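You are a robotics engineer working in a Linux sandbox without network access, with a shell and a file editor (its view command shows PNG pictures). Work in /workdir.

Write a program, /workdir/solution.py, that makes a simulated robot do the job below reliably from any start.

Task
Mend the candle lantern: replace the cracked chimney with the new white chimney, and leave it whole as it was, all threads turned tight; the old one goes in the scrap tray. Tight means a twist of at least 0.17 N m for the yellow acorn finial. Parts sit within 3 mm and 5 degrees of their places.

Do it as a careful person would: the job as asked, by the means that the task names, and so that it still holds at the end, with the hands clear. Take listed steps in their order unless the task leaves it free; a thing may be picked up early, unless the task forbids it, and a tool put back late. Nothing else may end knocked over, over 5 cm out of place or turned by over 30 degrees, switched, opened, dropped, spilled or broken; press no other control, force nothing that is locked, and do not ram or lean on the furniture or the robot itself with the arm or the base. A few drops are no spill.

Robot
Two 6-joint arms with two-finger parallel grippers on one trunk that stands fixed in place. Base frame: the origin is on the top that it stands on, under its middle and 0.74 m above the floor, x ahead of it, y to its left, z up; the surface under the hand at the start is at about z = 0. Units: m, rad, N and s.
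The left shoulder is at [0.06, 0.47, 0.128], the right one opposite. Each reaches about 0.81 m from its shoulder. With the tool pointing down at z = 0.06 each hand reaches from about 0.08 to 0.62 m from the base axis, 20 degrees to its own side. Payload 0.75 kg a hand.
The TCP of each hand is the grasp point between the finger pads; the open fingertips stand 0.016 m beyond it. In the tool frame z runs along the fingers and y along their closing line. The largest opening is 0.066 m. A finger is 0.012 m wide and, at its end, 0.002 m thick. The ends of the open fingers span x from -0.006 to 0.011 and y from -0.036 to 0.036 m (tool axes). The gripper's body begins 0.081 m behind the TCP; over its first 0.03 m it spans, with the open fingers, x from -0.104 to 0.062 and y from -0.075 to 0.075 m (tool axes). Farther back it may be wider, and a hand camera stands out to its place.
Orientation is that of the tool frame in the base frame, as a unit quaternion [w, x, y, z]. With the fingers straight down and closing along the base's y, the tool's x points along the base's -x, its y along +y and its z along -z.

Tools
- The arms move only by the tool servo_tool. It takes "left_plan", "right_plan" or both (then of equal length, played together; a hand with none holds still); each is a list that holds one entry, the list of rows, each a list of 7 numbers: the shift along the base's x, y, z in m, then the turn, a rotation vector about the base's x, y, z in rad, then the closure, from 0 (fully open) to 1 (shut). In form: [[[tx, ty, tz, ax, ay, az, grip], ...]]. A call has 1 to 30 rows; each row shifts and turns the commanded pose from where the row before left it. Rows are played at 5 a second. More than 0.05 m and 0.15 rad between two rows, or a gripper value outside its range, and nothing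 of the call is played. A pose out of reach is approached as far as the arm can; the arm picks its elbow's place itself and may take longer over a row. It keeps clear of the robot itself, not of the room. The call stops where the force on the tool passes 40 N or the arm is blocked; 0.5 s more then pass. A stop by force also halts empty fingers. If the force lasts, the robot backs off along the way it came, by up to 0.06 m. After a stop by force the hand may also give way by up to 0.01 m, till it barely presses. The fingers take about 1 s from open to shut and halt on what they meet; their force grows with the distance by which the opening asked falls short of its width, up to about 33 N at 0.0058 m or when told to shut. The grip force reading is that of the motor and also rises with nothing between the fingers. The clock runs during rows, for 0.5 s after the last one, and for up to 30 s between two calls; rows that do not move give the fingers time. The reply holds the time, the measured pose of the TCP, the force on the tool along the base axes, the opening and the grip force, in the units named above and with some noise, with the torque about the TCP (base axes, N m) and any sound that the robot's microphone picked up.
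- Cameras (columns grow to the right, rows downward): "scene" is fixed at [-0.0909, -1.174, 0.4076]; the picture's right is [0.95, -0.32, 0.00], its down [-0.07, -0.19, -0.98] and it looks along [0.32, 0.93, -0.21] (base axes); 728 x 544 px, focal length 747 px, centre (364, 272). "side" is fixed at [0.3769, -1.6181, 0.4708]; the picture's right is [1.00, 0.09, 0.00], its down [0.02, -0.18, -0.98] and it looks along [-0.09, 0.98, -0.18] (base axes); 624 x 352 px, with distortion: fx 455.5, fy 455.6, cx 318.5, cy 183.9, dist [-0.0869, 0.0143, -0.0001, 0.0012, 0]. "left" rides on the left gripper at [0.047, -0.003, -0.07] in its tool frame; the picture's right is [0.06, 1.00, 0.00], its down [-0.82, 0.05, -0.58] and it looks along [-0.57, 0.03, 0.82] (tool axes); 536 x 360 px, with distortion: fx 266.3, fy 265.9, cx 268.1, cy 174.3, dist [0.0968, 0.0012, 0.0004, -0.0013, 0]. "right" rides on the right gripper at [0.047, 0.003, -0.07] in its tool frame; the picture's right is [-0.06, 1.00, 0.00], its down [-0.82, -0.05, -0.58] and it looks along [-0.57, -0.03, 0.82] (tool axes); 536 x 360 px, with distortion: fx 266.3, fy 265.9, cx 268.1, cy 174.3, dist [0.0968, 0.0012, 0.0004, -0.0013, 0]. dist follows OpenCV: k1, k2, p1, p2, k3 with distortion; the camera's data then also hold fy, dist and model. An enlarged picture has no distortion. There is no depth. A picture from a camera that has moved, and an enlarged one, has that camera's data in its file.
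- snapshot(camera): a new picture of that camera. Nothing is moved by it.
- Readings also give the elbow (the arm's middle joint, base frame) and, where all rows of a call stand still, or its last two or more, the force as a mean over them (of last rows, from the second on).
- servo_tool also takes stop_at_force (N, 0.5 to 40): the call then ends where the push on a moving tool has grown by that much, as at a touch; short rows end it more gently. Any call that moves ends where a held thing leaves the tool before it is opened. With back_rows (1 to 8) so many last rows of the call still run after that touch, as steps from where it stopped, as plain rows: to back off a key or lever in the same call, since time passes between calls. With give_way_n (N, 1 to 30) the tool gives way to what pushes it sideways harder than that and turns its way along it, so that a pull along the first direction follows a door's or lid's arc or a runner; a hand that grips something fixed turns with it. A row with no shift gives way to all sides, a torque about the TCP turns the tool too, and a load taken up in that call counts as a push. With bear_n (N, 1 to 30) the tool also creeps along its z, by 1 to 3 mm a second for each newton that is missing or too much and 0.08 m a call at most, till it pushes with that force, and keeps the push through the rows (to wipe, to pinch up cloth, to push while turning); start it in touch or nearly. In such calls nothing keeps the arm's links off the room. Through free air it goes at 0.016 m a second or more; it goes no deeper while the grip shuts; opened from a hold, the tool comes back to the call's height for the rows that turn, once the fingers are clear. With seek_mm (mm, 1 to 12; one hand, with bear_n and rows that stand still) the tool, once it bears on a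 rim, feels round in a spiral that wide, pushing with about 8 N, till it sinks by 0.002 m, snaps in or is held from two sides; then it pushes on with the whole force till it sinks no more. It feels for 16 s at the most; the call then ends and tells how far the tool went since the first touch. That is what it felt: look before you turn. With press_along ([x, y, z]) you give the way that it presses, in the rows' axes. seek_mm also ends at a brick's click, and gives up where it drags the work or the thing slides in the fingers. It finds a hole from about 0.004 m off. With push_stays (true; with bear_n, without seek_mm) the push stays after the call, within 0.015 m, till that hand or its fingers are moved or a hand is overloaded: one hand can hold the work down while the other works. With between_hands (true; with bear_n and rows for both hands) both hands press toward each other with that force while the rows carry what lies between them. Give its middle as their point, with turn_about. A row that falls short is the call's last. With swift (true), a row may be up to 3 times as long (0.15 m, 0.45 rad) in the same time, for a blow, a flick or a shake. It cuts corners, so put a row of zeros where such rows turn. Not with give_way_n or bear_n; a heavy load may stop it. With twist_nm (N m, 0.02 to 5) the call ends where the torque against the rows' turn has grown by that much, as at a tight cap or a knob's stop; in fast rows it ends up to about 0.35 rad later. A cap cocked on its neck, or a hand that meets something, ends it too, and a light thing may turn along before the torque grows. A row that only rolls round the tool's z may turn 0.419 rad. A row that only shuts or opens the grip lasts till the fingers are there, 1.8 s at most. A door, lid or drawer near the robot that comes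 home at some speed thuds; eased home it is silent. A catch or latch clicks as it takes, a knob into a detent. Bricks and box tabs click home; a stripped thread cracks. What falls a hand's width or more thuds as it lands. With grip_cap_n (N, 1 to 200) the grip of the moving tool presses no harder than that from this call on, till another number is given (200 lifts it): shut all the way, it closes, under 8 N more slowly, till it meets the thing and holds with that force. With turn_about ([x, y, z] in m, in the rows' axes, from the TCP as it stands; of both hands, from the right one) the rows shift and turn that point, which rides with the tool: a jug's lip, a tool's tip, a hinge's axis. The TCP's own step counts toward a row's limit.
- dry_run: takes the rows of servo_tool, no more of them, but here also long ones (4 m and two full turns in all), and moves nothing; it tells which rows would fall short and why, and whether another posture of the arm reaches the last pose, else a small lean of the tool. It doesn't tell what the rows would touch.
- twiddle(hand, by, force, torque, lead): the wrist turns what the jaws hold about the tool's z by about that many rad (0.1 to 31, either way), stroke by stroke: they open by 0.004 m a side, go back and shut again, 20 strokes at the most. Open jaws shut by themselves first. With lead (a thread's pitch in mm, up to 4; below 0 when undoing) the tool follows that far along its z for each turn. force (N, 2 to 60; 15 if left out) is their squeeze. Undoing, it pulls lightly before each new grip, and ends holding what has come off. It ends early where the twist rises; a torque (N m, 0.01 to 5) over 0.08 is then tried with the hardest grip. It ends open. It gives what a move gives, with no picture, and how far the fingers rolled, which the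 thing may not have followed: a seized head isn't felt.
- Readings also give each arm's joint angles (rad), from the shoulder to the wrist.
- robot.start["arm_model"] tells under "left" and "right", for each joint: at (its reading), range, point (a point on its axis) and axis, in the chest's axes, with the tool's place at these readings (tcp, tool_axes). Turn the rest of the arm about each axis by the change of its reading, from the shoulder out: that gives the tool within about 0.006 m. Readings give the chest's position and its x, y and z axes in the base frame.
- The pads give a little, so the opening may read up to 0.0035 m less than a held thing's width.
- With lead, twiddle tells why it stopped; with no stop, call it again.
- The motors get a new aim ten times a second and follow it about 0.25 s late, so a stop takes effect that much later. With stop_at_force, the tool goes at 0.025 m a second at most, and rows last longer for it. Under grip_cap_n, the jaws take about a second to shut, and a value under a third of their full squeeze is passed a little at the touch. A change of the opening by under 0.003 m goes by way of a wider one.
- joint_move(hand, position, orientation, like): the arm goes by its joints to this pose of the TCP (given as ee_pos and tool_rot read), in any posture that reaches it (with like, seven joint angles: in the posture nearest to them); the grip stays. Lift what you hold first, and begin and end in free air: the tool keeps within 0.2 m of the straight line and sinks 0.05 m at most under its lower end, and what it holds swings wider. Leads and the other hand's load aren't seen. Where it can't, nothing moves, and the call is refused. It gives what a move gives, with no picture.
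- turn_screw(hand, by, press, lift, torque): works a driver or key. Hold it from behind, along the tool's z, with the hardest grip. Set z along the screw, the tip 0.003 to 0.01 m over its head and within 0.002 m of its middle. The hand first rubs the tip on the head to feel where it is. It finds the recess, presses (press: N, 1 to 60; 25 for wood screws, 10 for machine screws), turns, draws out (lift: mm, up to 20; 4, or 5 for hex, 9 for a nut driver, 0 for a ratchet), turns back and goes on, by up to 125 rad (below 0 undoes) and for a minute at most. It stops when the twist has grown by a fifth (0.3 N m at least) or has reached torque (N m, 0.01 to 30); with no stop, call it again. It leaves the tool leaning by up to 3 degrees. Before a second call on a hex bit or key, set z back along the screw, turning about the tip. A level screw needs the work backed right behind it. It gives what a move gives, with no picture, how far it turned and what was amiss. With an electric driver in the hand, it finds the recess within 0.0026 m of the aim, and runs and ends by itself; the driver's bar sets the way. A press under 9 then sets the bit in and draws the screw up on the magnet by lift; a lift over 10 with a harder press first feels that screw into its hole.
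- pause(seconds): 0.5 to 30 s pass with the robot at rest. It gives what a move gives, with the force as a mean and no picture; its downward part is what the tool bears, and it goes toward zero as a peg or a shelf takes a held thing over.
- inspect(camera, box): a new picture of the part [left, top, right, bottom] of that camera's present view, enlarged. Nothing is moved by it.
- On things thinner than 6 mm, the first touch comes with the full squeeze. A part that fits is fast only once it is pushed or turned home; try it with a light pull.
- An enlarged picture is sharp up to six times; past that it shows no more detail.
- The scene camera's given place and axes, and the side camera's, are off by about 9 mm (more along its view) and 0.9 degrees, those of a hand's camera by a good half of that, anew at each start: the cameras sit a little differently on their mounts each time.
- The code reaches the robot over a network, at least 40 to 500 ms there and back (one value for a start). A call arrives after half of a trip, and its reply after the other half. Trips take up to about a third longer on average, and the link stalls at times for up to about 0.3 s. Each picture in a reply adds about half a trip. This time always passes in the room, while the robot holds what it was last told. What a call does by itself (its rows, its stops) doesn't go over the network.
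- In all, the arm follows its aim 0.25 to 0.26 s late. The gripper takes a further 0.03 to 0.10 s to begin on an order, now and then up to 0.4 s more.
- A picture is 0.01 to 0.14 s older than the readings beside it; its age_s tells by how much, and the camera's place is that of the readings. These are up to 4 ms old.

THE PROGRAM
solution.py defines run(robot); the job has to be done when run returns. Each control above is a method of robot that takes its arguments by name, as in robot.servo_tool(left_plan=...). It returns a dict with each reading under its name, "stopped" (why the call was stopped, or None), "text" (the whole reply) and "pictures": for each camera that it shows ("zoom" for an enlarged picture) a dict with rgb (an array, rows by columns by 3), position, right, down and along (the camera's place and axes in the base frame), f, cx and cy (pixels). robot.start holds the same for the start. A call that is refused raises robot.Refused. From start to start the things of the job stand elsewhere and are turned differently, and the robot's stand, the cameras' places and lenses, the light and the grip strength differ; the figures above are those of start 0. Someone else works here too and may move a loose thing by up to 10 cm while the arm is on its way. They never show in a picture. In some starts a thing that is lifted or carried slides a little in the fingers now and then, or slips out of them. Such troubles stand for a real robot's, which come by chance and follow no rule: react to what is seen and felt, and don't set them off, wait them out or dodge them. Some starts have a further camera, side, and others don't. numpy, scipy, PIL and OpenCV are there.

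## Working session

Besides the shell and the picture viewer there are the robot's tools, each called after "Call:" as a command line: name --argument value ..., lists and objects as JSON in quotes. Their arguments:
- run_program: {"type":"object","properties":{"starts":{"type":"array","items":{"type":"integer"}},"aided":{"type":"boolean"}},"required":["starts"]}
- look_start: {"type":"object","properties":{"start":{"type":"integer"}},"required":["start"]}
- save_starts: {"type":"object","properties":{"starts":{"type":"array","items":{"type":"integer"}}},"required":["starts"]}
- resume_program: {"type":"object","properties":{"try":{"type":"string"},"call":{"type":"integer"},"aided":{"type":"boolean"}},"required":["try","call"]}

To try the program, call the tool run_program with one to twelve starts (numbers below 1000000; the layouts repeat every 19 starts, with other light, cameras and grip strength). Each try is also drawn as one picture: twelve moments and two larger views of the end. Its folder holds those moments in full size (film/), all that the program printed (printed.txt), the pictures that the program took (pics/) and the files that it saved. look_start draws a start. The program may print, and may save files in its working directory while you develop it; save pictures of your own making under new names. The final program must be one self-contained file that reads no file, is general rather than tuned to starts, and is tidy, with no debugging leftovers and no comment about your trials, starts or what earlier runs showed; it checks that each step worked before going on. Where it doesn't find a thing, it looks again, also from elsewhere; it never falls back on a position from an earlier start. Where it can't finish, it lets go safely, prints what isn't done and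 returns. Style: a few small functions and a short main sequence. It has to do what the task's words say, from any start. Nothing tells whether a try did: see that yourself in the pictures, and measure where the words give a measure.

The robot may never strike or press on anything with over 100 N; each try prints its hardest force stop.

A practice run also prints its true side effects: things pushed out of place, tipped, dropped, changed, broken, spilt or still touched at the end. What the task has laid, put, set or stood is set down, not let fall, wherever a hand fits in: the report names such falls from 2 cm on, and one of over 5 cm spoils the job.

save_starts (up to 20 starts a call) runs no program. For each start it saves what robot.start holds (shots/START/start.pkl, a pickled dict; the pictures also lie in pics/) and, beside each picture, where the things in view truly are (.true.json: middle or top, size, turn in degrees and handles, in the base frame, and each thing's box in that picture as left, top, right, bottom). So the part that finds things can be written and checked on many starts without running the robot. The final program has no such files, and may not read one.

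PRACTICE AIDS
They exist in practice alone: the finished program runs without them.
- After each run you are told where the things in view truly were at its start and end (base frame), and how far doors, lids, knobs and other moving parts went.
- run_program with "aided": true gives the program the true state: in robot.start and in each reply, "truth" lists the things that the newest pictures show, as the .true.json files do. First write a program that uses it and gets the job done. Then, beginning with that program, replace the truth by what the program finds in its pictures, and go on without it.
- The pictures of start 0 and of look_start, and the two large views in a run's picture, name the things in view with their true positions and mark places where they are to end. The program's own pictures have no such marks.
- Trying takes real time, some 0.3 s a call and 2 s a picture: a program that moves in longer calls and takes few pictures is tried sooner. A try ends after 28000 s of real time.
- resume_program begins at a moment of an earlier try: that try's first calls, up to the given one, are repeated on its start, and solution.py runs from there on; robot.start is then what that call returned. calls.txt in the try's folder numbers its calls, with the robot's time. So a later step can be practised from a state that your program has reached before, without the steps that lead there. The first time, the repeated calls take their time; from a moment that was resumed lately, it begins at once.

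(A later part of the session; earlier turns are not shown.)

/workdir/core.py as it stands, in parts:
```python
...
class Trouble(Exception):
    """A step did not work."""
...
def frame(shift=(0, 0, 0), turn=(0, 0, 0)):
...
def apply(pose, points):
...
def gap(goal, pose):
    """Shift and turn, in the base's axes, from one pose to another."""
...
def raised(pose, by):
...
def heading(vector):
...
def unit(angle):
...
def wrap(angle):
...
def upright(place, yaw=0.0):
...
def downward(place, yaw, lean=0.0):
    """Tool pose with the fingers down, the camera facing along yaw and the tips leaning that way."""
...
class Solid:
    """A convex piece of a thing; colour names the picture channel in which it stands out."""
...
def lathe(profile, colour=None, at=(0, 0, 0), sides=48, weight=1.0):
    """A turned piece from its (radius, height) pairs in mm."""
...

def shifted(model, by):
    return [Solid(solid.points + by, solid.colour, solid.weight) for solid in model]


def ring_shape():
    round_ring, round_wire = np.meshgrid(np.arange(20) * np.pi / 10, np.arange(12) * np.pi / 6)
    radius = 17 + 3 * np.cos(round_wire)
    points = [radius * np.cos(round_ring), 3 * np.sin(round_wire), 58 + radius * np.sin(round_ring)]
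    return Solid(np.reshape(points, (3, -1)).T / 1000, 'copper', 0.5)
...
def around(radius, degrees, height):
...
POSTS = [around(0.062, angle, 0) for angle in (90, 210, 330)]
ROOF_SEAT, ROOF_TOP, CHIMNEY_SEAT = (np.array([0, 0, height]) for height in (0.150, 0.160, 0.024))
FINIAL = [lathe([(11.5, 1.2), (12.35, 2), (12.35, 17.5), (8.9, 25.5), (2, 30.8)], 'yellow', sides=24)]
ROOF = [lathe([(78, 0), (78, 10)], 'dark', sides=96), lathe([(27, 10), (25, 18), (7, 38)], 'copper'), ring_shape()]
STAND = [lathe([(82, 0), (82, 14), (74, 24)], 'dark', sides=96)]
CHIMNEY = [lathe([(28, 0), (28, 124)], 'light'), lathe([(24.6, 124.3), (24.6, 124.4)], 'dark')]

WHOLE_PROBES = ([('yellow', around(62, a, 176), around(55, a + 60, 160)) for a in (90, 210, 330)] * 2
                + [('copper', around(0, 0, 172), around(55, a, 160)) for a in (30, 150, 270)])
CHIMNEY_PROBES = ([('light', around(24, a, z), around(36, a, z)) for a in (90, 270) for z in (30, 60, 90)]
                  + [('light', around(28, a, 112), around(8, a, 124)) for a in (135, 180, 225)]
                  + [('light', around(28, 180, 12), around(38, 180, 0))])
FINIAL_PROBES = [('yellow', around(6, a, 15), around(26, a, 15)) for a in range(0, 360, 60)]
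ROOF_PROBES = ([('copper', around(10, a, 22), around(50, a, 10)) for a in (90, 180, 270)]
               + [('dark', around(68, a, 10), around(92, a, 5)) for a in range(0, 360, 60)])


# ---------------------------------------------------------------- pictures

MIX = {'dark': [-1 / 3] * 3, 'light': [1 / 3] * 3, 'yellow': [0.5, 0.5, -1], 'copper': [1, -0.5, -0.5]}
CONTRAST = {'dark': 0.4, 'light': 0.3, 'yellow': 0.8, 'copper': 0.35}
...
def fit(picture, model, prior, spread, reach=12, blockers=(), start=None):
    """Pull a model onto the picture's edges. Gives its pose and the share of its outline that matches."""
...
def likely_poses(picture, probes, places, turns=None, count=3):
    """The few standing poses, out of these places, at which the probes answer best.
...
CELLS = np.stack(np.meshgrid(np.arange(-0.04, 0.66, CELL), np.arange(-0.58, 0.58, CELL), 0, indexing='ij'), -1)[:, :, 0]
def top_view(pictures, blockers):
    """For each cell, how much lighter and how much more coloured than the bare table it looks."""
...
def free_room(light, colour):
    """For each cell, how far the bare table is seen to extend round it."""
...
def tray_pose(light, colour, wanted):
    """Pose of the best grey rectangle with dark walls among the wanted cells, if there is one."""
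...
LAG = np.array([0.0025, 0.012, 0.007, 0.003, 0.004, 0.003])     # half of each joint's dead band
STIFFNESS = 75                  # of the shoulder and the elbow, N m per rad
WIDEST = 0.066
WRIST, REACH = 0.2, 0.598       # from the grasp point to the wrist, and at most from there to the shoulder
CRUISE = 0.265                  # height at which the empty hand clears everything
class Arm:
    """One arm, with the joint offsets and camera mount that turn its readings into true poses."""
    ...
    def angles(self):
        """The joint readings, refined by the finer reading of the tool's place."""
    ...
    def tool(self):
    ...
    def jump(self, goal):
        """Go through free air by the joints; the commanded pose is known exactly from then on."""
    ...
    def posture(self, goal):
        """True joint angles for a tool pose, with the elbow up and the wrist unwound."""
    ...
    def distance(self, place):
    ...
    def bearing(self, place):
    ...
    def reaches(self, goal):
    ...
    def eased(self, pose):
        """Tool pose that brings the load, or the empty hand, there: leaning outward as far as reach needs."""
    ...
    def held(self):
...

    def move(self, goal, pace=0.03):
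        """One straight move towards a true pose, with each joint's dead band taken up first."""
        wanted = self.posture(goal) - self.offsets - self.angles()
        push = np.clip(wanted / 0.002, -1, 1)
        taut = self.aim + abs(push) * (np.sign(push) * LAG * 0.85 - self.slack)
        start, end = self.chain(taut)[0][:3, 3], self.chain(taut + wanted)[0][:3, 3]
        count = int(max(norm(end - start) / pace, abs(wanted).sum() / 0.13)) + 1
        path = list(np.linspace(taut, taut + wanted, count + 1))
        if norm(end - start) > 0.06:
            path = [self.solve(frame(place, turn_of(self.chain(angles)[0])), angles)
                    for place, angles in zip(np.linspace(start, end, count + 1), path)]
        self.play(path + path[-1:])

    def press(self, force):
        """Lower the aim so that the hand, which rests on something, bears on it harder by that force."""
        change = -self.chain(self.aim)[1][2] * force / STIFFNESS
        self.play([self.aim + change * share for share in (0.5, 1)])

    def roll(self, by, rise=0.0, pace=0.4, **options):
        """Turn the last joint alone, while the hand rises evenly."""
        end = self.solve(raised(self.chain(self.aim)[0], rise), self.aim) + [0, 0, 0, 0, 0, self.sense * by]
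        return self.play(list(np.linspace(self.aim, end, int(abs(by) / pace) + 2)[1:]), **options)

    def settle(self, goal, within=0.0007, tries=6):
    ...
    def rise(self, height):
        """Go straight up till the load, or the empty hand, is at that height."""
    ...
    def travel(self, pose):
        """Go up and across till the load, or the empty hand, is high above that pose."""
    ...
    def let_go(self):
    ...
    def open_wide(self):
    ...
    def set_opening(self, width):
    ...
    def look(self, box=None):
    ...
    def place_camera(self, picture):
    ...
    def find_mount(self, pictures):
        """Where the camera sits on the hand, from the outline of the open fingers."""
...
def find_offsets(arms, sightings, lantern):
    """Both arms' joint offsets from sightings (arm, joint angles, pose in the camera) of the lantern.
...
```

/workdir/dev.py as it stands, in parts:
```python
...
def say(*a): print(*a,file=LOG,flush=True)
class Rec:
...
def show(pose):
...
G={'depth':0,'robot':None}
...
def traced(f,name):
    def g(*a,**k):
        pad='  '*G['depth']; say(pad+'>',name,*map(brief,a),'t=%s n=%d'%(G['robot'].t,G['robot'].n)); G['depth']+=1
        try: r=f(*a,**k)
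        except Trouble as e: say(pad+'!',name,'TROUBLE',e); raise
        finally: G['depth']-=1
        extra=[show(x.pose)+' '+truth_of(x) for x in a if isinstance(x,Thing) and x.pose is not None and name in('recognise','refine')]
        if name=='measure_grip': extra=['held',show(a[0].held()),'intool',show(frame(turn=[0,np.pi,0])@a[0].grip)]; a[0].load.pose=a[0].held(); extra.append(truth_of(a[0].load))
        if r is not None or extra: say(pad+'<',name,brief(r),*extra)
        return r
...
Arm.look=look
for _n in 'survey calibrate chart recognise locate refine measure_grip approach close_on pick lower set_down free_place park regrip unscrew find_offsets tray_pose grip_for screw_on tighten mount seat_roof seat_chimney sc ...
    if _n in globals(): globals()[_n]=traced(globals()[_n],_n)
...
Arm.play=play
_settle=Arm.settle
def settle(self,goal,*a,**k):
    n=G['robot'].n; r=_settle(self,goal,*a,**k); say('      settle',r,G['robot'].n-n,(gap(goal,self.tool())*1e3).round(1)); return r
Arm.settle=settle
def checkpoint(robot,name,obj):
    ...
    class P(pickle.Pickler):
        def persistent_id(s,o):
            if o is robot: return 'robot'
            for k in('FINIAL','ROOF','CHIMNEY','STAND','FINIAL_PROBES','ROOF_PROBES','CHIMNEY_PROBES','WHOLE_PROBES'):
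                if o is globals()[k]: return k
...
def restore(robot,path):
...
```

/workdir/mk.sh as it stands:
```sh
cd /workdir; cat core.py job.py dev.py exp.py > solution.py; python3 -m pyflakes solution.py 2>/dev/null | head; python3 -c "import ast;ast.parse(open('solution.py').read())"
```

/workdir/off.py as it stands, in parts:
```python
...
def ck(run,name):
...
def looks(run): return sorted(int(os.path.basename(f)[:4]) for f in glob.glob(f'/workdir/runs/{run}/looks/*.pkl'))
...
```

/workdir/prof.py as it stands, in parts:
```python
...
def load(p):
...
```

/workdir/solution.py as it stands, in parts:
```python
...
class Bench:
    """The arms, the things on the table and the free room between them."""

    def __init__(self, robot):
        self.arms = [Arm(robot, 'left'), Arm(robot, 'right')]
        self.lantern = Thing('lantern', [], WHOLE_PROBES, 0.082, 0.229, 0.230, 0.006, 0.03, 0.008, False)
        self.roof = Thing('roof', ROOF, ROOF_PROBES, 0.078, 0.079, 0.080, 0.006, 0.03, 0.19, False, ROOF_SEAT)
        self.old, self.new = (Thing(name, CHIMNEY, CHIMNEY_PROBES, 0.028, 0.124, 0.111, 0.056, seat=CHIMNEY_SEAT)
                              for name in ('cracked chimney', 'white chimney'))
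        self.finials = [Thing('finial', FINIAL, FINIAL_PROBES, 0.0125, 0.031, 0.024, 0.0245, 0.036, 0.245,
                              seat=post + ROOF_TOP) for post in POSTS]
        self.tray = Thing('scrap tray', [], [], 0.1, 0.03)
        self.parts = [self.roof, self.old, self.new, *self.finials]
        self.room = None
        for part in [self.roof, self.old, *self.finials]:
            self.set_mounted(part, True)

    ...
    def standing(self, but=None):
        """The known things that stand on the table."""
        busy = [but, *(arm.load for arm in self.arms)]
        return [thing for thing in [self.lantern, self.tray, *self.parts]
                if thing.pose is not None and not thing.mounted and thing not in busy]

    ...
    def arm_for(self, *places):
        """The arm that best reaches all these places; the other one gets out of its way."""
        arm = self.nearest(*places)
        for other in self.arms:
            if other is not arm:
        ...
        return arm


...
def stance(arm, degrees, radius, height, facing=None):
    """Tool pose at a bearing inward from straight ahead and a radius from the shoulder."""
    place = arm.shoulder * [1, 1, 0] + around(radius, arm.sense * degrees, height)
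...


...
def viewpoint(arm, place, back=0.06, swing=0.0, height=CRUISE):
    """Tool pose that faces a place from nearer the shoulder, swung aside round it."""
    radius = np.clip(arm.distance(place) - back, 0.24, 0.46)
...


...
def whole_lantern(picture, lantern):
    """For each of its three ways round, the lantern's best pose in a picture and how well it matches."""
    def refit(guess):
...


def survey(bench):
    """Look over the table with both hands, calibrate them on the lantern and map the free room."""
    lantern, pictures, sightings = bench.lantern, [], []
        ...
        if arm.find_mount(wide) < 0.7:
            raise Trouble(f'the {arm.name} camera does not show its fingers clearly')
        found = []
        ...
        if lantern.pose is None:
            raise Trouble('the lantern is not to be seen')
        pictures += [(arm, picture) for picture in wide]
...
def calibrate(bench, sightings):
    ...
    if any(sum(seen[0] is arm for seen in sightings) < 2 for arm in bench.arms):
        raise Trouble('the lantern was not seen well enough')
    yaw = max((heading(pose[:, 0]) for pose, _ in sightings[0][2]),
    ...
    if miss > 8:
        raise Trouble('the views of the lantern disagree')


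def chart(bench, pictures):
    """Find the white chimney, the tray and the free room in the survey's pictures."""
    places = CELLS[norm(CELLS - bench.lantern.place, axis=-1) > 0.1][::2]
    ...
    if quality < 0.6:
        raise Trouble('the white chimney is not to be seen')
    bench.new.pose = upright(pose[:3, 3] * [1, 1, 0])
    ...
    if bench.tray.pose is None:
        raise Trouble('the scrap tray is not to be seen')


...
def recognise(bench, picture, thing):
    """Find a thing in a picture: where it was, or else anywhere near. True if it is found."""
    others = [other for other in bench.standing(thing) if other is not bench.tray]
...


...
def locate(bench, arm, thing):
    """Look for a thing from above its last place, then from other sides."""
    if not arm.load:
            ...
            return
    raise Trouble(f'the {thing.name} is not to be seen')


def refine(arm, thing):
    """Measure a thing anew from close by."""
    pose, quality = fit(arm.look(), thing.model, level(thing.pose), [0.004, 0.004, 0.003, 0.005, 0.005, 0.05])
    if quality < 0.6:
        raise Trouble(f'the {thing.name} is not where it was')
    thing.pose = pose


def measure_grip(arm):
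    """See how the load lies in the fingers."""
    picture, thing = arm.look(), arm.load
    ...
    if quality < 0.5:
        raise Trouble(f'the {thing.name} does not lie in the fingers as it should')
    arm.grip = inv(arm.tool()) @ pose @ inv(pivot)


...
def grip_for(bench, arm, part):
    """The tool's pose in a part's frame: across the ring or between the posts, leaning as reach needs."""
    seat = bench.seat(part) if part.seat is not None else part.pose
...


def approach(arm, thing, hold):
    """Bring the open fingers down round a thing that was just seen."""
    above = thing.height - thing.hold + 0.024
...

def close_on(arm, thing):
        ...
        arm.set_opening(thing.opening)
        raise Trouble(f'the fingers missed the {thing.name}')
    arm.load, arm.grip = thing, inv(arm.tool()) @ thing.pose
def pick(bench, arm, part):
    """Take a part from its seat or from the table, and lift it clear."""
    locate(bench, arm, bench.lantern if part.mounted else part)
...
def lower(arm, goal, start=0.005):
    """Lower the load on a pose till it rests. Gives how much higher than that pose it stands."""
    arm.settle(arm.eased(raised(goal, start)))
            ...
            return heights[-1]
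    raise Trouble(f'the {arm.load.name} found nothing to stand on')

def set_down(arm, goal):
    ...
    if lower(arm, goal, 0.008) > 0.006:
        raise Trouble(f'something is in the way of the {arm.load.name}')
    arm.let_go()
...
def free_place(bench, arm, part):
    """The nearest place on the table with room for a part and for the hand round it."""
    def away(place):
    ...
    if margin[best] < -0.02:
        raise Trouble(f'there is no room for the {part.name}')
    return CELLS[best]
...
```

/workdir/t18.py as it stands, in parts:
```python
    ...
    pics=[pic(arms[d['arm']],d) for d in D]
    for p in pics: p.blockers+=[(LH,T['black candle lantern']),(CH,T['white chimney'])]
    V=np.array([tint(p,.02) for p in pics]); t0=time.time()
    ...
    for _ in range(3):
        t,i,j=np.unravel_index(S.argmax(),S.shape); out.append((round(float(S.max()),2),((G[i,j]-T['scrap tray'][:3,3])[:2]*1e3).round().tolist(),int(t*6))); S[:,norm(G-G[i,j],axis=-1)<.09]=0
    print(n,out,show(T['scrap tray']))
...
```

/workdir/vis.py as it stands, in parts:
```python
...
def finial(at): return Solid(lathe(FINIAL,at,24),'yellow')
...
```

```bash
cd /workdir && cp job.py job_v2.py && python3 - <<'E'
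s=open('core.py').read()
s=s.replace("STIFFNESS = 75                  # of the shoulder and the elbow, N m per rad\n","")
a=s.index("    def press("); b=s.index("    def roll(")
s=s[:a]+s[b:]
s=s.replace('''def shifted(model, by):
    return [Solid(solid.points + by, solid.colour, solid.weight) for solid in model]
''','''def shifted(model, by):
    return [Solid(solid.points + by, solid.colour, solid.weight) for solid in model]


def post_shape(at):
    return [lathe([(6, 44), (8.5, 68), (5.5, 138)], 'dark', at, 16), lathe([(9, 138), (9, 150)], 'dark', at, 24),
            lathe([(4, 150), (4, 168), (3, 169)], 'light', at, 24)]
''')
s=s.replace('''ROOF = [lathe([(78, 0), (78, 10)], 'dark', sides=96), lathe([(27, 10), (25, 18), (7, 38)], 'copper'), ring_shape()]
STAND = [lathe([(82, 0), (82, 14), (74, 24)], 'dark', sides=96)]
''','''ROOF = [lathe([(78, 0), (78, 10)], 'dark', sides=96), lathe([(27, 10), (25, 18), (7, 38)], 'copper'), ring_shape()]
HOLES = [lathe([(5, 10.3), (5, 10.4)], 'dark', post, 24) for post in POSTS]
STAND = [lathe([(82, 0), (82, 14), (74, 24)], 'dark', sides=96), lathe([(33.5, 24), (33.5, 33)], 'copper'),
         lathe([(11, 38), (11, 76)], 'yellow'), *(solid for post in POSTS for solid in post_shape(post))]
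SLEEVE = [lathe([(30, 0), (30, 124)])]
''')
s=s.replace('''

# ---------------------------------------------------------------- pictures''','''
STAND_PROBES = [('dark', around(66, a, 24), around(96, a, 0)) for a in range(60, 301, 30)]


# ---------------------------------------------------------------- pictures''').replace("range(0, 360, 60)])\n\nSTAND_PROBES","range(0, 360, 60)])\nSTAND_PROBES")
s=s.replace('''    def move(self, goal''','''    def turned(self, place, facing):
        """Upright pose of the load at a place, with the hand facing that way."""
        return upright(place, facing - heading(-inv(self.grip)[:, 0]))

    def move(self, goal''')
open('core.py','w').write(s)
E
cat > job.py <<'E'


# ---------------------------------------------------------------- the things

@dataclass(eq=False)
class Thing:
    name: str
    model: list
    probes: list
    radius: float
    height: float
    hold: float = 0.0           # height of the grasp point above its foot
    width: float = 0.0          # what the fingers close on
    opening: float = WIDEST     # how far they open round it
    cruise: float = 0.19        # height of its foot while it is carried
    round: bool = True
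    seat: np.ndarray = None     # its place in the lantern
    fitted: list = None         # its shape as a part of the lantern
    mounted: bool = False
    pose: np.ndarray = None
    screwed_down: float = None  # height at which a finial was seen while it was tight

    @property
    def place(self):
        return self.pose[:3, 3]

    @property
    def yaw(self):
        return heading(self.pose[:, 0])

    def hull(self):
        return lathe([(self.radius * 1000 + 8, z) for z in (0, self.height * 1000)]), self.pose


class Bench:
    """The arms, the things on the table and the free room between them."""

    def __init__(self, robot):
        self.arms = [Arm(robot, 'left'), Arm(robot, 'right')]
        self.lantern = Thing('lantern', [], [], 0.082, 0.229, 0.230, 0.006, 0.03, 0.012, False)
        self.roof = Thing('roof', ROOF + HOLES, ROOF_PROBES, 0.078, 0.079, 0.080, 0.006, 0.03, 0.19, False,
                          ROOF_SEAT, ROOF)
        self.old, self.new = (Thing(name, CHIMNEY, CHIMNEY_PROBES, 0.028, 0.124, 0.111, 0.056,
                                    seat=CHIMNEY_SEAT, fitted=SLEEVE) for name in ('cracked chimney', 'white chimney'))
        self.finials = [Thing('finial', FINIAL, FINIAL_PROBES, 0.0125, 0.031, 0.024, 0.0245, 0.036, 0.245,
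                              seat=post + ROOF_TOP, fitted=FINIAL) for post in POSTS]
        self.tray = Thing('scrap tray', [], [], 0.1, 0.03)
        self.parts = [self.roof, self.old, self.new, *self.finials]
        self.room, self.home, self.surveys = None, None, 0
        for part in [self.roof, self.old, *self.finials]:
            self.set_mounted(part, True)

    def set_mounted(self, part, mounted):
        part.mounted = mounted
        self.lantern.model = STAND + [solid for part in self.parts if part.mounted
                                      for solid in shifted(part.fitted, part.seat)]
        self.lantern.probes = [(colour, *np.add(pair, 1000 * ROOF_SEAT))
                               for colour, *pair in ROOF_PROBES] if self.roof.mounted else STAND_PROBES

    def seat(self, part):
        return level(self.lantern.pose) @ frame(part.seat)

    def standing(self, but=None):
        """The known things that stand on the table."""
        busy = [but, *(arm.load for arm in self.arms)]
        return [thing for thing in [self.lantern, self.tray, *self.parts]
                if thing.pose is not None and not thing.mounted and thing not in busy]

    def nearest(self, *places):
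        return min(self.arms, key=lambda arm: max(arm.distance(place) for place in places))

    def arm_for(self, *places):
        """The arm that best reaches all these places; the other one gets out of its way."""
        arm = self.nearest(*places)
        for other in self.arms:
            if other is not arm:
                other.travel(resting(other))
        return arm


# ---------------------------------------------------------------- looking

STANDING = [0.01, 0.01, 0.003, 0.006, 0.006, 0.1]
VIEWS = ((0.06, 0), (0.14, 0.3), (0.14, -0.3), (-0.03, 0.15), (0.2, 0))


def stance(arm, degrees, radius, height, facing=None):
    """Tool pose at a bearing inward from straight ahead and a radius from the shoulder."""
    place = arm.shoulder * [1, 1, 0] + around(radius, arm.sense * degrees, height)
    return downward(place, arm.sense * np.radians(degrees if facing is None else facing))


def resting(arm):
    return stance(arm, 0, 0.25, 0.31)


def viewpoint(arm, place, back=0.06, swing=0.0, height=CRUISE):
    """Tool pose that faces a place from nearer the shoulder, swung aside round it."""
    radius = np.clip(arm.distance(place) - back, 0.24, 0.46)
    spot = arm.shoulder * [1, 1, 0] + radius * unit(arm.bearing(place) + arm.sense * swing) + [0, 0, height]
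    facing = heading(place - spot) if norm((place - spot)[:2]) > 0.04 else arm.bearing(place)
    return downward(spot, facing)


def sweep(arm, turn):
    pictures = []
    for degrees, facing in ((0, 100), (10, 10), (45, 45), (80, 80)):
        arm.travel(stance(arm, degrees + turn, 0.24 + abs(turn) / 300, 0.30, facing + turn))
        pictures.append(arm.look())
    return pictures


def whole_lantern(picture, lantern):
    """For each of its three ways round, the lantern's best pose in a picture and how well it matches."""
    def refit(guess):
        return fit(picture, lantern.model, guess, [0.02] * 3 + [0.06, 0.06, 0.2], 18)
    guesses = likely_poses(picture, WHOLE_PROBES, CELLS[::2, ::2].reshape(-1, 3), np.radians(np.arange(0, 120, 12)), 2)
    pose, quality = max(map(refit, guesses), key=lambda found: found[1], default=(None, 0))
    return [refit(pose @ upright([0, 0, 0], turn * 2 * np.pi / 3)) for turn in range(3)] if quality > 0.5 else []


def survey(bench):
    """Look over the table with both hands, calibrate them on the lantern and map the free room."""
    lantern, pictures, sightings = bench.lantern, [], []
    turn, bench.surveys = (0, 12, -12)[bench.surveys % 3], bench.surveys + 1
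    for arm in bench.arms:
        arm.jump(resting(arm))
    for arm in bench.arms:
        wide = sweep(arm, turn)
        if arm.find_mount(wide) < 0.7:
            raise Trouble(f'the {arm.name} camera does not show its fingers clearly')
        found = []
        for picture in wide:
            arm.place_camera(picture)
            found += whole_lantern(picture, lantern)
        if found:
            lantern.pose = max(found, key=lambda pair: pair[1])[0]
        if lantern.pose is None:
            raise Trouble('the lantern is not to be seen')
        pictures += [(arm, picture) for picture in wide]
        for back, swing, height in ((0.05, 0, 0.27), (0.11, 0.1, 0.29), (0.11, -0.35, 0.28)):
            arm.travel(viewpoint(arm, lantern.place, back, swing + turn / 150, height))
            picture = arm.look()
            pictures.append((arm, picture))
            found = whole_lantern(picture, lantern)
            if found:
                sightings.append((arm, picture, found))
        arm.travel(resting(arm))
    calibrate(bench, sightings)
    for arm, picture in pictures:
        arm.place_camera(picture)
    chart(bench, [picture for _, picture in pictures])
    bench.home = lantern.pose


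def calibrate(bench, sightings):
    def nearest(found, yaw):
        return min(found, key=lambda pair: abs(wrap(heading(pair[0][:, 0]) - yaw)))
    if any(sum(seen[0] is arm for seen in sightings) < 2 for arm in bench.arms):
        raise Trouble('the lantern was not seen well enough')
    yaw = max((heading(pose[:, 0]) for pose, _ in sightings[0][2]),
              key=lambda yaw: sum(nearest(found, yaw)[1] for _, _, found in sightings))
    relative = [(arm, picture.angles, inv(picture.pose) @ nearest(found, yaw)[0]) for arm, picture, found in sightings]
    bench.lantern.pose, miss = find_offsets(bench.arms, relative, upright(bench.lantern.place, yaw))
    if miss > 8:
        raise Trouble('the views of the lantern disagree')


def chart(bench, pictures):
    """Find the white chimney, the tray and the free room in the survey's pictures."""
    places = CELLS[away_from(bench.lantern.place) > 0.1][::2]
    found = [fit(picture, CHIMNEY, guess, [0.01, 0.01, 0.002, 0.004, 0.004, 0.1])
             for picture in pictures for guess in likely_poses(picture, CHIMNEY_PROBES, places, count=1)]
    pose, quality = max(found, key=lambda pair: pair[1], default=(None, 0))
    if quality < 0.6:
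        raise Trouble('the white chimney is not to be seen')
    bench.new.pose = upright(pose[:3, 3] * [1, 1, 0])
    light, colour = top_view(pictures, [bench.lantern.hull(), bench.new.hull()])
    bench.tray.pose = tray_pose(light, colour, True)
    if bench.tray.pose is None:
        raise Trouble('the scrap tray is not to be seen')
    for thing in (bench.lantern, bench.new):
        covered = away_from(thing.place) < thing.radius + 0.03
        light[covered] = colour[covered] = 0
    bench.room = free_room(light, colour)


def away_from(place):
    return norm((CELLS - place)[..., :2], axis=-1)


def recognise(bench, picture, thing):
    """Find a thing in a picture: where it was, or else anywhere near. True if it is found."""
    others = [other for other in bench.standing(thing) if other is not bench.tray]
    blockers = [(solid, other.pose) for other in others for solid in other.model]
    pose, quality = fit(picture, thing.model, level(thing.pose), STANDING, 12, blockers)
    if quality < 0.6:
        near = away_from(thing.place) < 0.15
        for other in others:
            near &= away_from(other.place) > other.radius + thing.radius - 0.005
        turns = [0] if thing.round else np.radians([0, -20, 20, -40, 40])
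        found = [fit(picture, thing.model, upright(guess[:3, 3], thing.yaw + turn), STANDING, 12, blockers)
                 for guess in likely_poses(picture, thing.probes, CELLS[near]) for turn in turns]
        pose, quality = max(found, key=lambda pair: pair[1], default=(None, 0))
    if quality >= 0.6:
        thing.pose = pose
    return quality >= 0.6


def recognise_tray(bench, picture, tray):
    view = top_view([picture], [thing.hull() for thing in bench.standing(tray)])
    pose = tray_pose(*view, away_from(tray.place) < 0.15)
    if pose is not None:
        tray.pose = pose
    return pose is not None


def level(pose):
    return upright(pose[:3, 3], heading(pose[:, 0]))


def locate(bench, arm, thing):
    """Look for a thing from above its last place, then from other sides."""
    if not arm.load:
        arm.open_wide()
    for back, swing in VIEWS:
        view = viewpoint(arm, thing.place, back, swing)
        if arm.load and arm.load.radius > 0.02:
            spot = viewpoint(arm, thing.place, back / 2, -0.3 if swing <= 0 else 0.3)[:3, 3]
            view = downward(spot, arm.bearing(spot))
        arm.travel(level(view @ arm.grip))
        if (recognise_tray if thing is bench.tray else recognise)(bench, arm.look(), thing):
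            return
    raise Trouble(f'the {thing.name} is not to be seen')


def refine(arm, thing):
    """Measure a thing anew from close by."""
    pose, quality = fit(arm.look(), thing.model, level(thing.pose), [0.004, 0.004, 0.003, 0.005, 0.005, 0.05])
    if quality < 0.6:
        raise Trouble(f'the {thing.name} is not where it was')
    thing.pose = pose


def measure_grip(arm):
    """See how the load lies in the fingers."""
    picture, thing = arm.look(), arm.load
    arm.place_camera(picture)
    pivot = frame([0, 0, thing.hold])
    spread = [0.003, 0.003, 0.003, 0.05, 0.05, 1e-4 if thing.round else 0.05]
    pose, quality = fit(picture, shifted(thing.model, -pivot[:3, 3]), arm.held() @ pivot, spread, 18)
    if quality < 0.5:
        raise Trouble(f'the {thing.name} does not lie in the fingers as it should')
    arm.grip = inv(arm.tool()) @ pose @ inv(pivot)


# ---------------------------------------------------------------- picking and placing

def grip_for(bench, arm, part):
    """The tool's pose in a part's frame: across the ring or between the posts, leaning as reach needs."""
    seat = bench.seat(part) if part.seat is not None else part.pose
    away = arm.bearing(seat[:3, 3]) - heading(seat[:, 0])
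    first, step, draw = ((away, 1, 0) if part.model is FINIAL else
                         (np.pi / 6, np.pi / 3, 0.06) if part.model is CHIMNEY else (0, np.pi, 0.03))
    yaw = first + step * np.round((away - first) / step)
    for lean in np.radians(np.arange(0, 21, 2)):
        hold = downward([0, 0, part.hold], yaw, lean) @ frame([-0.003 * (not part.round), 0, 0])
        if part.model is FINIAL or all(arm.reaches(pose @ hold) for pose in (raised(seat, draw), raised(part.pose, 0.02))):
            break
    return hold


def approach(arm, thing, hold):
    """Bring the open fingers down round a thing that was just seen."""
    above = thing.height - thing.hold + 0.024
    arm.travel(level(thing.pose) @ hold)
    arm.move(arm.eased(raised(level(thing.pose) @ hold, above)))
    refine(arm, thing)
    arm.set_opening(thing.opening)
    arm.settle(arm.eased(raised(level(thing.pose) @ hold, above)), 0.002)
    arm.settle(level(thing.pose) @ hold, 0.001)


def close_on(arm, thing):
    if abs(arm.set_opening(0) - thing.width) > 0.004:
        arm.set_opening(thing.opening)
        raise Trouble(f'the fingers missed the {thing.name}')
    arm.load, arm.grip = thing, inv(arm.tool()) @ thing.pose


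def pick(bench, arm, part):
    """Take a part from its seat or from the table, and lift it clear."""
    locate(bench, arm, bench.lantern if part.mounted else part)
    seat = bench.seat(part)
    if part.mounted:
        part.pose = seat
    elif part.round:
        part.pose = upright(part.place, heading(seat[:, 0]) + arm.bearing(part.place) - arm.bearing(seat[:3, 3]))
    approach(arm, part, grip_for(bench, arm, part))
    close_on(arm, part)
    arm.move(arm.eased(raised(arm.held(), 0.025)), 0.005)
    bench.set_mounted(part, False)
    arm.rise(part.cruise)
    measure_grip(arm)


def lower(arm, goal, start):
    """Lower the load on a pose till it rests. Gives how much higher than that pose it stands."""
    arm.settle(arm.eased(raised(goal, start)))
    heights = [arm.held()[2, 3] - goal[2, 3]]
    while heights[-1] > -0.012:
        arm.move(arm.eased(raised(goal, heights[-1] - 0.004)))
        heights.append(arm.held()[2, 3] - goal[2, 3])
        if len(heights) > 2 and heights[-3] - heights[-1] < 0.002:
            return heights[-1]
    raise Trouble(f'the {arm.load.name} found nothing to stand on')


def release(arm):
    arm.let_go()
    arm.rise(CRUISE)


def set_down(arm, goal):
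    arm.travel(goal)
    arm.move(arm.eased(raised(goal, 0.04)))
    measure_grip(arm)
    if lower(arm, goal, 0.008) > 0.007:
        raise Trouble(f'something is in the way of the {arm.load.name}')
    release(arm)


def free_place(bench, arm, part):
    """The nearest place on the table with room for a part and for the hand round it."""
    margins = [bench.room - max(part.radius + 0.015, 0.06), away_from(0) - 0.15, 0.46 - CELLS[..., 0],
               0.14 - abs(arm.distance(CELLS) - 0.39)]
    for other in bench.standing(part):
        beside = 0.115 if other.height > part.hold + 0.06 else max(part.radius + 0.015, 0.045)
        margins.append(away_from(other.place) - other.radius - beside)
    if part.model is FINIAL and bench.roof.mounted:
        margins.append(away_from(free_place(bench, bench.nearest(bench.lantern.place), bench.roof)) - 0.11)
    margin = np.min(margins, 0)
    score = np.minimum(margin, 0.015) - 0.02 * away_from(bench.lantern.place)
    best = np.unravel_index(score.argmax(), score.shape)
    if margin[best] < -0.02:
        raise Trouble(f'there is no room for the {part.name}')
    return CELLS[best]


def park(bench, arm):
    place = free_place(bench, arm, arm.load)
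    askew = 0 if arm.load.round else heading(-arm.tool()[:, 0]) - arm.bearing(arm.tool()[:3, 3])
    set_down(arm, arm.turned(place, arm.bearing(place) + askew))


# ---------------------------------------------------------------- the lantern as a whole

def carry_lantern(bench, goal):
    """Lift the whole lantern by its ring, just clear of the table, and stand it at a pose nearby."""
    lantern = bench.lantern
    arm = bench.arm_for(lantern.place, goal[:3, 3])
    locate(bench, arm, lantern)
    approach(arm, lantern, grip_for(bench, arm, lantern))
    close_on(arm, lantern)
    arm.settle(arm.eased(raised(level(lantern.pose), lantern.cruise)), 0.004)
    arm.move(arm.eased(raised(goal, lantern.cruise)), 0.008)
    lower(arm, goal, lantern.cruise)
    release(arm)
    locate(bench, arm, lantern)
    if norm((lantern.place - goal[:3, 3])[:2]) > 0.012:
        raise Trouble('the lantern did not come to its place')


def draw_near(bench):
    """If a finial is too far off for a hand to turn it from straight above, bring the lantern nearer."""
    def farthest(places):
        posts = apply(upright([0, 0, 0], bench.lantern.yaw), POSTS)
        return np.max([np.min([arm.distance(places + post) for arm in bench.arms], 0) for post in posts], 0)
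    if farthest(bench.lantern.place) > 0.522:
        margin = np.min([bench.room - 0.095, away_from(bench.new.place) - 0.135, away_from(0) - 0.16], 0)
        cost = away_from(bench.lantern.place) + 3 * np.maximum(farthest(CELLS) - 0.508, 0) + 6 * np.maximum(-margin, 0)
        carry_lantern(bench, upright(CELLS[np.unravel_index(cost.argmin(), cost.shape)], bench.lantern.yaw))


def put_back(bench):
    error = gap(bench.home, bench.lantern.pose)
    if norm(error[:2]) > 0.025 or abs(error[5]) > 0.25:
        carry_lantern(bench, bench.home)


# ---------------------------------------------------------------- threads

STROKE, PITCH = 5.8, 0.00125
THREAD = 0.007                  # how far a finial rises till it is free
TIGHT = 0.23                    # twist in N m to which it is turned home


def wind(arm, way):
    """Turn the wrist to where it has a whole stroke ahead: way 1 screws on, -1 off."""
    arm.roll(-way * STROKE / 2 - arm.sense * (arm.aim[5] + arm.offsets[5]))


def regrip(arm, finial, way):
    """Open, wind the wrist back, centre the fingers on the finial and close. Gives how far it is undone."""
    if arm.load:
        arm.let_go()
    wind(arm, way)
    refine(arm, finial)
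    if finial.screwed_down is None:
        finial.screwed_down = finial.place[2]
    arm.settle(downward(finial.place + [0, 0, finial.hold], arm.bearing(finial.place) + way * STROKE / 2), 0.001)
    close_on(arm, finial)
    return finial.place[2] - finial.screwed_down


def bear_down(arm, depth):
    arm.move(raised(arm.tool(), -depth))


def go_to_finial(bench, finial):
    arm = bench.arm_for(bench.seat(finial)[:3, 3])
    locate(bench, arm, bench.lantern)
    undone = 0 if finial.screwed_down is None else np.clip(finial.place[2] - finial.screwed_down, 0, THREAD)
    finial.pose = raised(bench.seat(finial), undone)
    approach(arm, finial, grip_for(bench, arm, finial))
    return arm


def lift_off(bench, arm, finial):
    """Raise the finial a little and see that the roof stays behind."""
    drift = (finial.place - bench.seat(finial)[:3, 3]) * [1, 1, 0]
    arm.move(arm.eased(raised(arm.held(), 0.014)), 0.004)
    shape = STAND + shifted(ROOF, ROOF_SEAT)
    pose, _ = fit(arm.look(), shape, frame(drift) @ bench.lantern.pose, [0.004, 0.004, 0.01, 0.03, 0.03, 0.15], 28)
    if arm.held()[2, 3] - apply(pose, finial.seat)[2] < THREAD + 0.004:
        arm.move(arm.eased(finial.pose), 0.004)
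        raise Trouble('the finial is still on its thread')
    bench.lantern.pose = level(pose)
    bench.set_mounted(finial, False)


def unscrew(bench, finial):
    if not finial.mounted:
        return
    arm = go_to_finial(bench, finial)
    free_strokes = 0
    for _ in range(11):
        undone = regrip(arm, finial, -1)
        if undone < PITCH / 2:
            bear_down(arm, 0.004)
        arm.roll(-STROKE, PITCH / 2)
        free_strokes += undone > THREAD - PITCH
        if free_strokes == 2:
            lift_off(bench, arm, finial)
            return park(bench, arm)
    raise Trouble('the finial does not come off')


def start_thread(bench, finial):
    """Fetch a finial, stand it on its stud and give it a first turn."""
    arm = bench.arm_for(bench.seat(finial)[:3, 3], finial.place)
    pick(bench, arm, finial)
    locate(bench, arm, bench.lantern)
    place = bench.seat(finial)[:3, 3]
    arm.travel(arm.turned(place, arm.bearing(place)))
    arm.move(arm.eased(raised(arm.turned(place, arm.bearing(place)), 0.022)))
    wind(arm, 1)
    measure_grip(arm)
    refine(arm, bench.lantern)
    goal = arm.turned(bench.seat(finial)[:3, 3], arm.bearing(place) + STROKE / 2)
    if abs(lower(arm, goal, 0.015) - THREAD) > 0.005:
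        raise Trouble('the finial missed its stud')
    bench.set_mounted(finial, True)
    arm.roll(STROKE, 0, twist_nm=0.1)
    return arm


def screw_on(bench, finial):
    arm = go_to_finial(bench, finial) if finial.mounted else start_thread(bench, finial)
    for _ in range(10):
        undone = regrip(arm, finial, 1)
        bear_down(arm, 0.001)
        if arm.roll(STROKE, -PITCH, 0.1 if undone < 2 * PITCH else 0.4, twist_nm=0.1):
            return tighten(arm, finial)
    raise Trouble('the finial does not take its thread')


def tighten(arm, finial):
    for depth in (0.005, 0.008, 0.011):
        if regrip(arm, finial, 1) > 0.002:
            raise Trouble('the finial is stuck above the roof')
        bear_down(arm, depth)
        if arm.roll(0.5, 0, 0.02, twist_nm=TIGHT):
            return release(arm)
    raise Trouble('the finial does not get tight')


# ---------------------------------------------------------------- roof and chimneys

def take_roof_off(bench):
    if bench.roof.mounted:
        arm = bench.arm_for(bench.lantern.place)
        pick(bench, arm, bench.roof)
        park(bench, arm)


def scrap_old_chimney(bench):
    old, tray = bench.old, bench.tray
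    arm = bench.arm_for(tray.place)
    locate(bench, arm, tray)
    pick(bench, arm, old)
    set_down(arm, arm.turned(tray.place + [0, 0, 0.004], arm.bearing(tray.place)))
    locate(bench, arm, old)
    locate(bench, arm, tray)
    if (abs(apply(inv(tray.pose), old.place)[:2]) > [0.04, 0.06]).any():
        raise Trouble('the cracked chimney is not in the tray')


def seat_new_chimney(bench):
    new = bench.new
    arm = bench.arm_for(bench.lantern.place, new.place)
    pick(bench, arm, new)
    locate(bench, arm, bench.lantern)
    arm.travel(bench.seat(new))
    refine(arm, bench.lantern)
    for height in (0.155, 0.08, 0.025):
        arm.settle(arm.eased(raised(bench.seat(new), height)), 0.002)
    measure_grip(arm)
    refine(arm, bench.lantern)
    if lower(arm, bench.seat(new), 0.015) > 0.005:
        raise Trouble('the white chimney does not go into its seat')
    bench.set_mounted(new, True)
    release(arm)


def put_roof_on(bench):
    roof, lantern = bench.roof, bench.lantern
    arm = bench.arm_for(lantern.place, roof.place)
    locate(bench, arm, lantern)
    above = raised(bench.seat(roof), 0.025) @ grip_for(bench, arm, roof)
    arm.travel(above)
    arm.move(arm.eased(above))
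    refine(arm, lantern)
    goal = bench.seat(roof)
    pick(bench, arm, roof)
    locate(bench, arm, lantern)
    if norm((lantern.place - goal[:3, 3])[:2]) > 0.01:
        raise Trouble('the lantern has moved')
    arm.travel(goal)
    measure_grip(arm)
    for miss in [0, *(0.002 * unit(angle) for angle in np.arange(6) * np.pi / 3)]:
        if lower(arm, frame(np.zeros(3) + miss) @ goal, 0.026) < 0.004:
            bench.set_mounted(roof, True)
            return release(arm)
    raise Trouble('the roof does not go over its studs')


# ---------------------------------------------------------------- the job

def clear_hands(bench):
    """Stand what the hands hold on the table, or leave it on the lantern, and lift them."""
    for arm in bench.arms:
        if arm.load and not arm.load.mounted and arm.load is not bench.lantern:
            arm.rise(arm.load.cruise)
            park(bench, arm)
        elif arm.load:
            arm.let_go()
        arm.rise(CRUISE)


def persist(bench, step, *parts):
    """Do a step; where it goes wrong, clear the hands and do it again."""
    for tries_left in range(4, -1, -1):
        try:
            return step(bench, *parts)
        except Trouble as trouble:
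            print(f'{step.__name__}: {trouble}')
            clear_hands(bench)
            if not tries_left:
                raise
E
python3 - <<'E'
s=open('/workdir/dev.py').read()
s=s.replace("'survey calibrate","'recognise_tray carry_lantern draw_near put_back go_to_finial lift_off start_thread take_roof_off scrap_old_chimney seat_new_chimney put_roof_on clear_hands survey calibrate")
s=s.replace("name in('recognise','refine')","name in('recognise','refine','recognise_tray')")
s=s.replace("for k in('FINIAL',","for k in('SLEEVE','STAND_PROBES','FINIAL',")
s=s.replace("_settle=Arm.settle","""_move=Arm.move
def move(self,goal,*a,**k):
    q0=self.angles(); w=self.posture(goal)-self.offsets-q0; sl=self.slack.copy(); aim=self.aim.copy()
    _move(self,goal,*a,**k)
    with open('moves.txt','a') as f: print(G['robot'].n,int(self.name=='left'),int(bool(self.load)),int(G.get('settling',0)),*np.r_[q0,w,sl,self.angles()-q0,self.aim-aim].round(5),file=f)
Arm.move=move
_settle=Arm.settle""")
s=s.replace("n=G['robot'].n; r=_settle(self,goal,*a,**k);","n=G['robot'].n; G['settling']=1; r=_settle(self,goal,*a,**k); G['settling']=0;")
open('/workdir/dev.py','w').write(s)
E
cat > exp.py <<'E'
def steps(b):
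    return [(survey,),(draw_near,),*((unscrew,f) for f in b.finials),(take_roof_off,),(scrap_old_chimney,),(seat_new_chimney,),(put_roof_on,),*((screw_on,f) for f in b.finials),(put_back,)]
RESUME=None
def run(robot):
    robot=G['robot']=Rec(robot); first=0
    if RESUME: b=restore(robot,'/workdir/runs/%s/ck_%d.pkl'%RESUME); first=RESUME[1]+1
    else: b=Bench(robot)
    try:
        for k,step in list(enumerate(steps(b)))[first:]:
            persist(b,*step); checkpoint(robot,str(k),b)
        for a in b.arms: a.travel(resting(a))
    except Exception: say(traceback.format_exc()); print(traceback.format_exc()[-300:])
E
sh mk.sh; cat > t25.py <<'E'
from off import *
for run in ('015_start8','015_start1','015_start15','015_start3','015_start4','015_start14'):
    old=ck(run,'survey')[1]; b=Bench.__new__(Bench)
    class R: start=pickle.load(open('shots/0/start.pkl','rb'))
    b=Bench(R); b.arms=old.arms; b.lantern.pose=old.lantern.pose
    P=[look(run,n,b) for n in looks(run)[:14]]
    chart(b,P); print(run,show(b.lantern.pose),show(b.tray.pose))
    print('   q',[round(fit(p,b.lantern.model,b.lantern.pose,STANDING,12)[1],2) for p in P], 'old',[round(fit(p,old.lantern.model,b.lantern.pose,STANDING,12)[1],2) for p in P])
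    for f in b.finials:
        a=b.nearest(b.seat(f)[:3,3]); pl=free_place(b,a,f); f.pose=upright(pl); b.set_mounted(f,False); print('  ',a.name,pl,a.distance(pl).round(3))
    a=b.nearest(b.lantern.place); print('   roof',a.name,free_place(b,a,b.roof))
run='019_start3'; b.tray.pose=upright([.3,-.25,0]); b.lantern.pose=upright([.225,.007,0]); b.set_mounted(b.old,False); b.old.pose=upright([.332,-.285,.004])
for n in(328,330,289,332):
    t=time.time(); print(recognise_tray(b,look(run,n),b.tray),show(b.tray.pose),time.time()-t)
E
python3 t25.py
```

```text
015_start8 p[288.9  47.4   0. ] tilt[ 0. -0.] yaw-91.3 p[ 276. -288.    0.] tilt[0. 0.] yaw90.0
   q [np.float64(0.95), np.float64(1.0), np.float64(0.94), np.float64(0.84), np.float64(0.78), np.float64(0.83), np.float64(0.85), np.float64(0.8), 0.0, np.float64(0.95), np.float64(0.84), np.float64(0.81), np.float64(0.84), np.float64(0.85)] old [np.float64(0.9), np.float64(1.0), np.float64(0.95), np.float64(0.88), np.float64(0.83), np.float64(0.88), np.float64(0.89), np.float64(0.72), 0.0, np.float64(0.91), np.float64(0.8), np.float64(0.85), np.float64(0.89), np.float64(0.85)]
   left [0.1   0.144 0.   ] 0.328
   left [0.032 0.164 0.   ] 0.307
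   right [ 0.084 -0.144  0.   ] 0.327
   roof left [0.444 0.192 0.   ]
015_start1 p[329.8  66.2   0. ] tilt[ 0. -0.] yaw-98.4 p[ 276. -284.    0.] tilt[0. 0.] yaw90.0
   q [np.float64(0.84), np.float64(1.0), np.float64(0.85), np.float64(0.91), np.float64(0.85), np.float64(0.82), np.float64(0.87), np.float64(0.78), 0.0, np.float64(0.91), np.float64(0.89), np.float64(0.78), np.float64(0.83), np.float64(0.8)] old [np.float64(0.83), np.float64(1.0), np.float64(0.9), np.float64(0.88), np.float64(0.85), np.float64(0.84), np.float64(0.9), np.float64(0.74), 0.0, np.float64(0.84), np.float64(0.85), np.float64(0.82), np.float64(0.87), np.float64(0.81)]
   left [0.432 0.252 0.   ] 0.431
   left [0.388 0.284 0.   ] 0.377
   left [0.468 0.22  0.   ] 0.478
   roof left [0.072 0.184 0.   ]
015_start15 p[157.7  -0.6   0. ] tilt[ 0. -0.] yaw-87.6 p[ 280. -284.    0.] tilt[0. 0.] yaw90.0
   q [np.float64(0.91), 0.0, np.float64(0.79), np.float64(0.87), np.float64(0.76), np.float64(0.82), np.float64(0.85), np.float64(0.8), 0.0, np.float64(0.56), np.float64(0.77), np.float64(0.78), np.float64(0.77), np.float64(0.77)] old [np.float64(0.87), 0.0, np.float64(0.88), np.float64(0.91), np.float64(0.76), np.float64(0.86), np.float64(0.85), np.float64(0.72), 0.0, np.float64(0.53), np.float64(0.81), np.float64(0.78), np.float64(0.81), np.float64(0.8)]
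   left [0.34  0.108 0.   ] 0.458
   left [0.06  0.188 0.   ] 0.282
   right [ 0.316 -0.132  0.   ] 0.424
   roof right [ 0.444 -0.412  0.   ]
015_start3 p[223.8   9.2   0. ] tilt[ 0. -0.] yaw-79.4 p[ 328. -288.    0.] tilt[0. 0.] yaw90.0
   q [np.float64(0.87), 0.0, np.float64(1.0), np.float64(0.84), np.float64(0.83), np.float64(0.81), np.float64(0.86), np.float64(0.83), 0.0, np.float64(0.86), np.float64(0.88), np.float64(0.83), np.float64(0.82), np.float64(0.85)] old [np.float64(0.85), 0.0, np.float64(1.0), np.float64(0.9), np.float64(0.83), np.float64(0.85), np.float64(0.86), np.float64(0.81), 0.0, np.float64(0.86), np.float64(0.88), np.float64(0.84), np.float64(0.86), np.float64(0.88)]
   left [0.164 0.248 0.   ] 0.245
   left [0.172 0.196 0.   ] 0.296
   right [ 0.096 -0.16   0.   ] 0.312
   roof left [0.06 0.16 0.  ]
015_start4 p[171.4 -38.4   0. ] tilt[ 0. -0.] yaw-75.3 p[ 392. -140.    0.] tilt[0. 0.] yaw6.0
   q [np.float64(0.89), 0.0, np.float64(1.0), np.float64(0.88), np.float64(0.79), np.float64(0.83), np.float64(0.86), np.float64(0.83), 0.0, np.float64(0.77), np.float64(0.83), np.float64(0.78), np.float64(0.78), np.float64(0.78)] old [np.float64(0.81), 0.0, np.float64(1.0), np.float64(0.92), np.float64(0.79), np.float64(0.87), np.float64(0.9), np.float64(0.78), 0.0, np.float64(0.97), np.float64(0.86), np.float64(0.78), np.float64(0.82), np.float64(0.81)]
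   right [ 0.032 -0.196  0.   ] 0.276
   left [0.108 0.164 0.   ] 0.31
   right [ 0.408 -0.3    0.   ] 0.387
   roof right [ 0.284 -0.328  0.   ]
015_start14 p[262.8 -72.6   0. ] tilt[ 0. -0.] yaw-106.8 p[ 296. -336.    0.] tilt[0. 0.] yaw102.0
   q [np.float64(0.88), 0.0, np.float64(0.97), np.float64(0.9), np.float64(0.82), np.float64(0.81), np.float64(0.89), np.float64(0.87), np.float64(1.0), np.float64(0.89), np.float64(0.8), np.float64(0.89), np.float64(0.79), np.float64(0.81)] old [np.float64(0.78), 0.0, np.float64(0.97), np.float64(0.88), np.float64(0.86), np.float64(0.86), np.float64(0.9), np.float64(0.82), np.float64(1.0), np.float64(0.91), np.float64(0.83), np.float64(0.89), np.float64(0.83), np.float64(0.82)]
   right [ 0.424 -0.212  0.   ] 0.446
   right [ 0.444 -0.428  0.   ] 0.386
   right [ 0.384 -0.472  0.   ] 0.324
   roof right [ 0.108 -0.212  0.   ]
True p[ 308. -308.    0.] tilt[0. 0.] yaw54.0 2.8239846229553223
True p[ 296. -268.    0.] tilt[0. 0.] yaw0.0 3.0324199199676514
False p[ 296. -268.    0.] tilt[0. 0.] yaw0.0 2.8781321048736572
False p[ 296. -268.    0.] tilt[0. 0.] yaw0.0 2.8915090560913086
```

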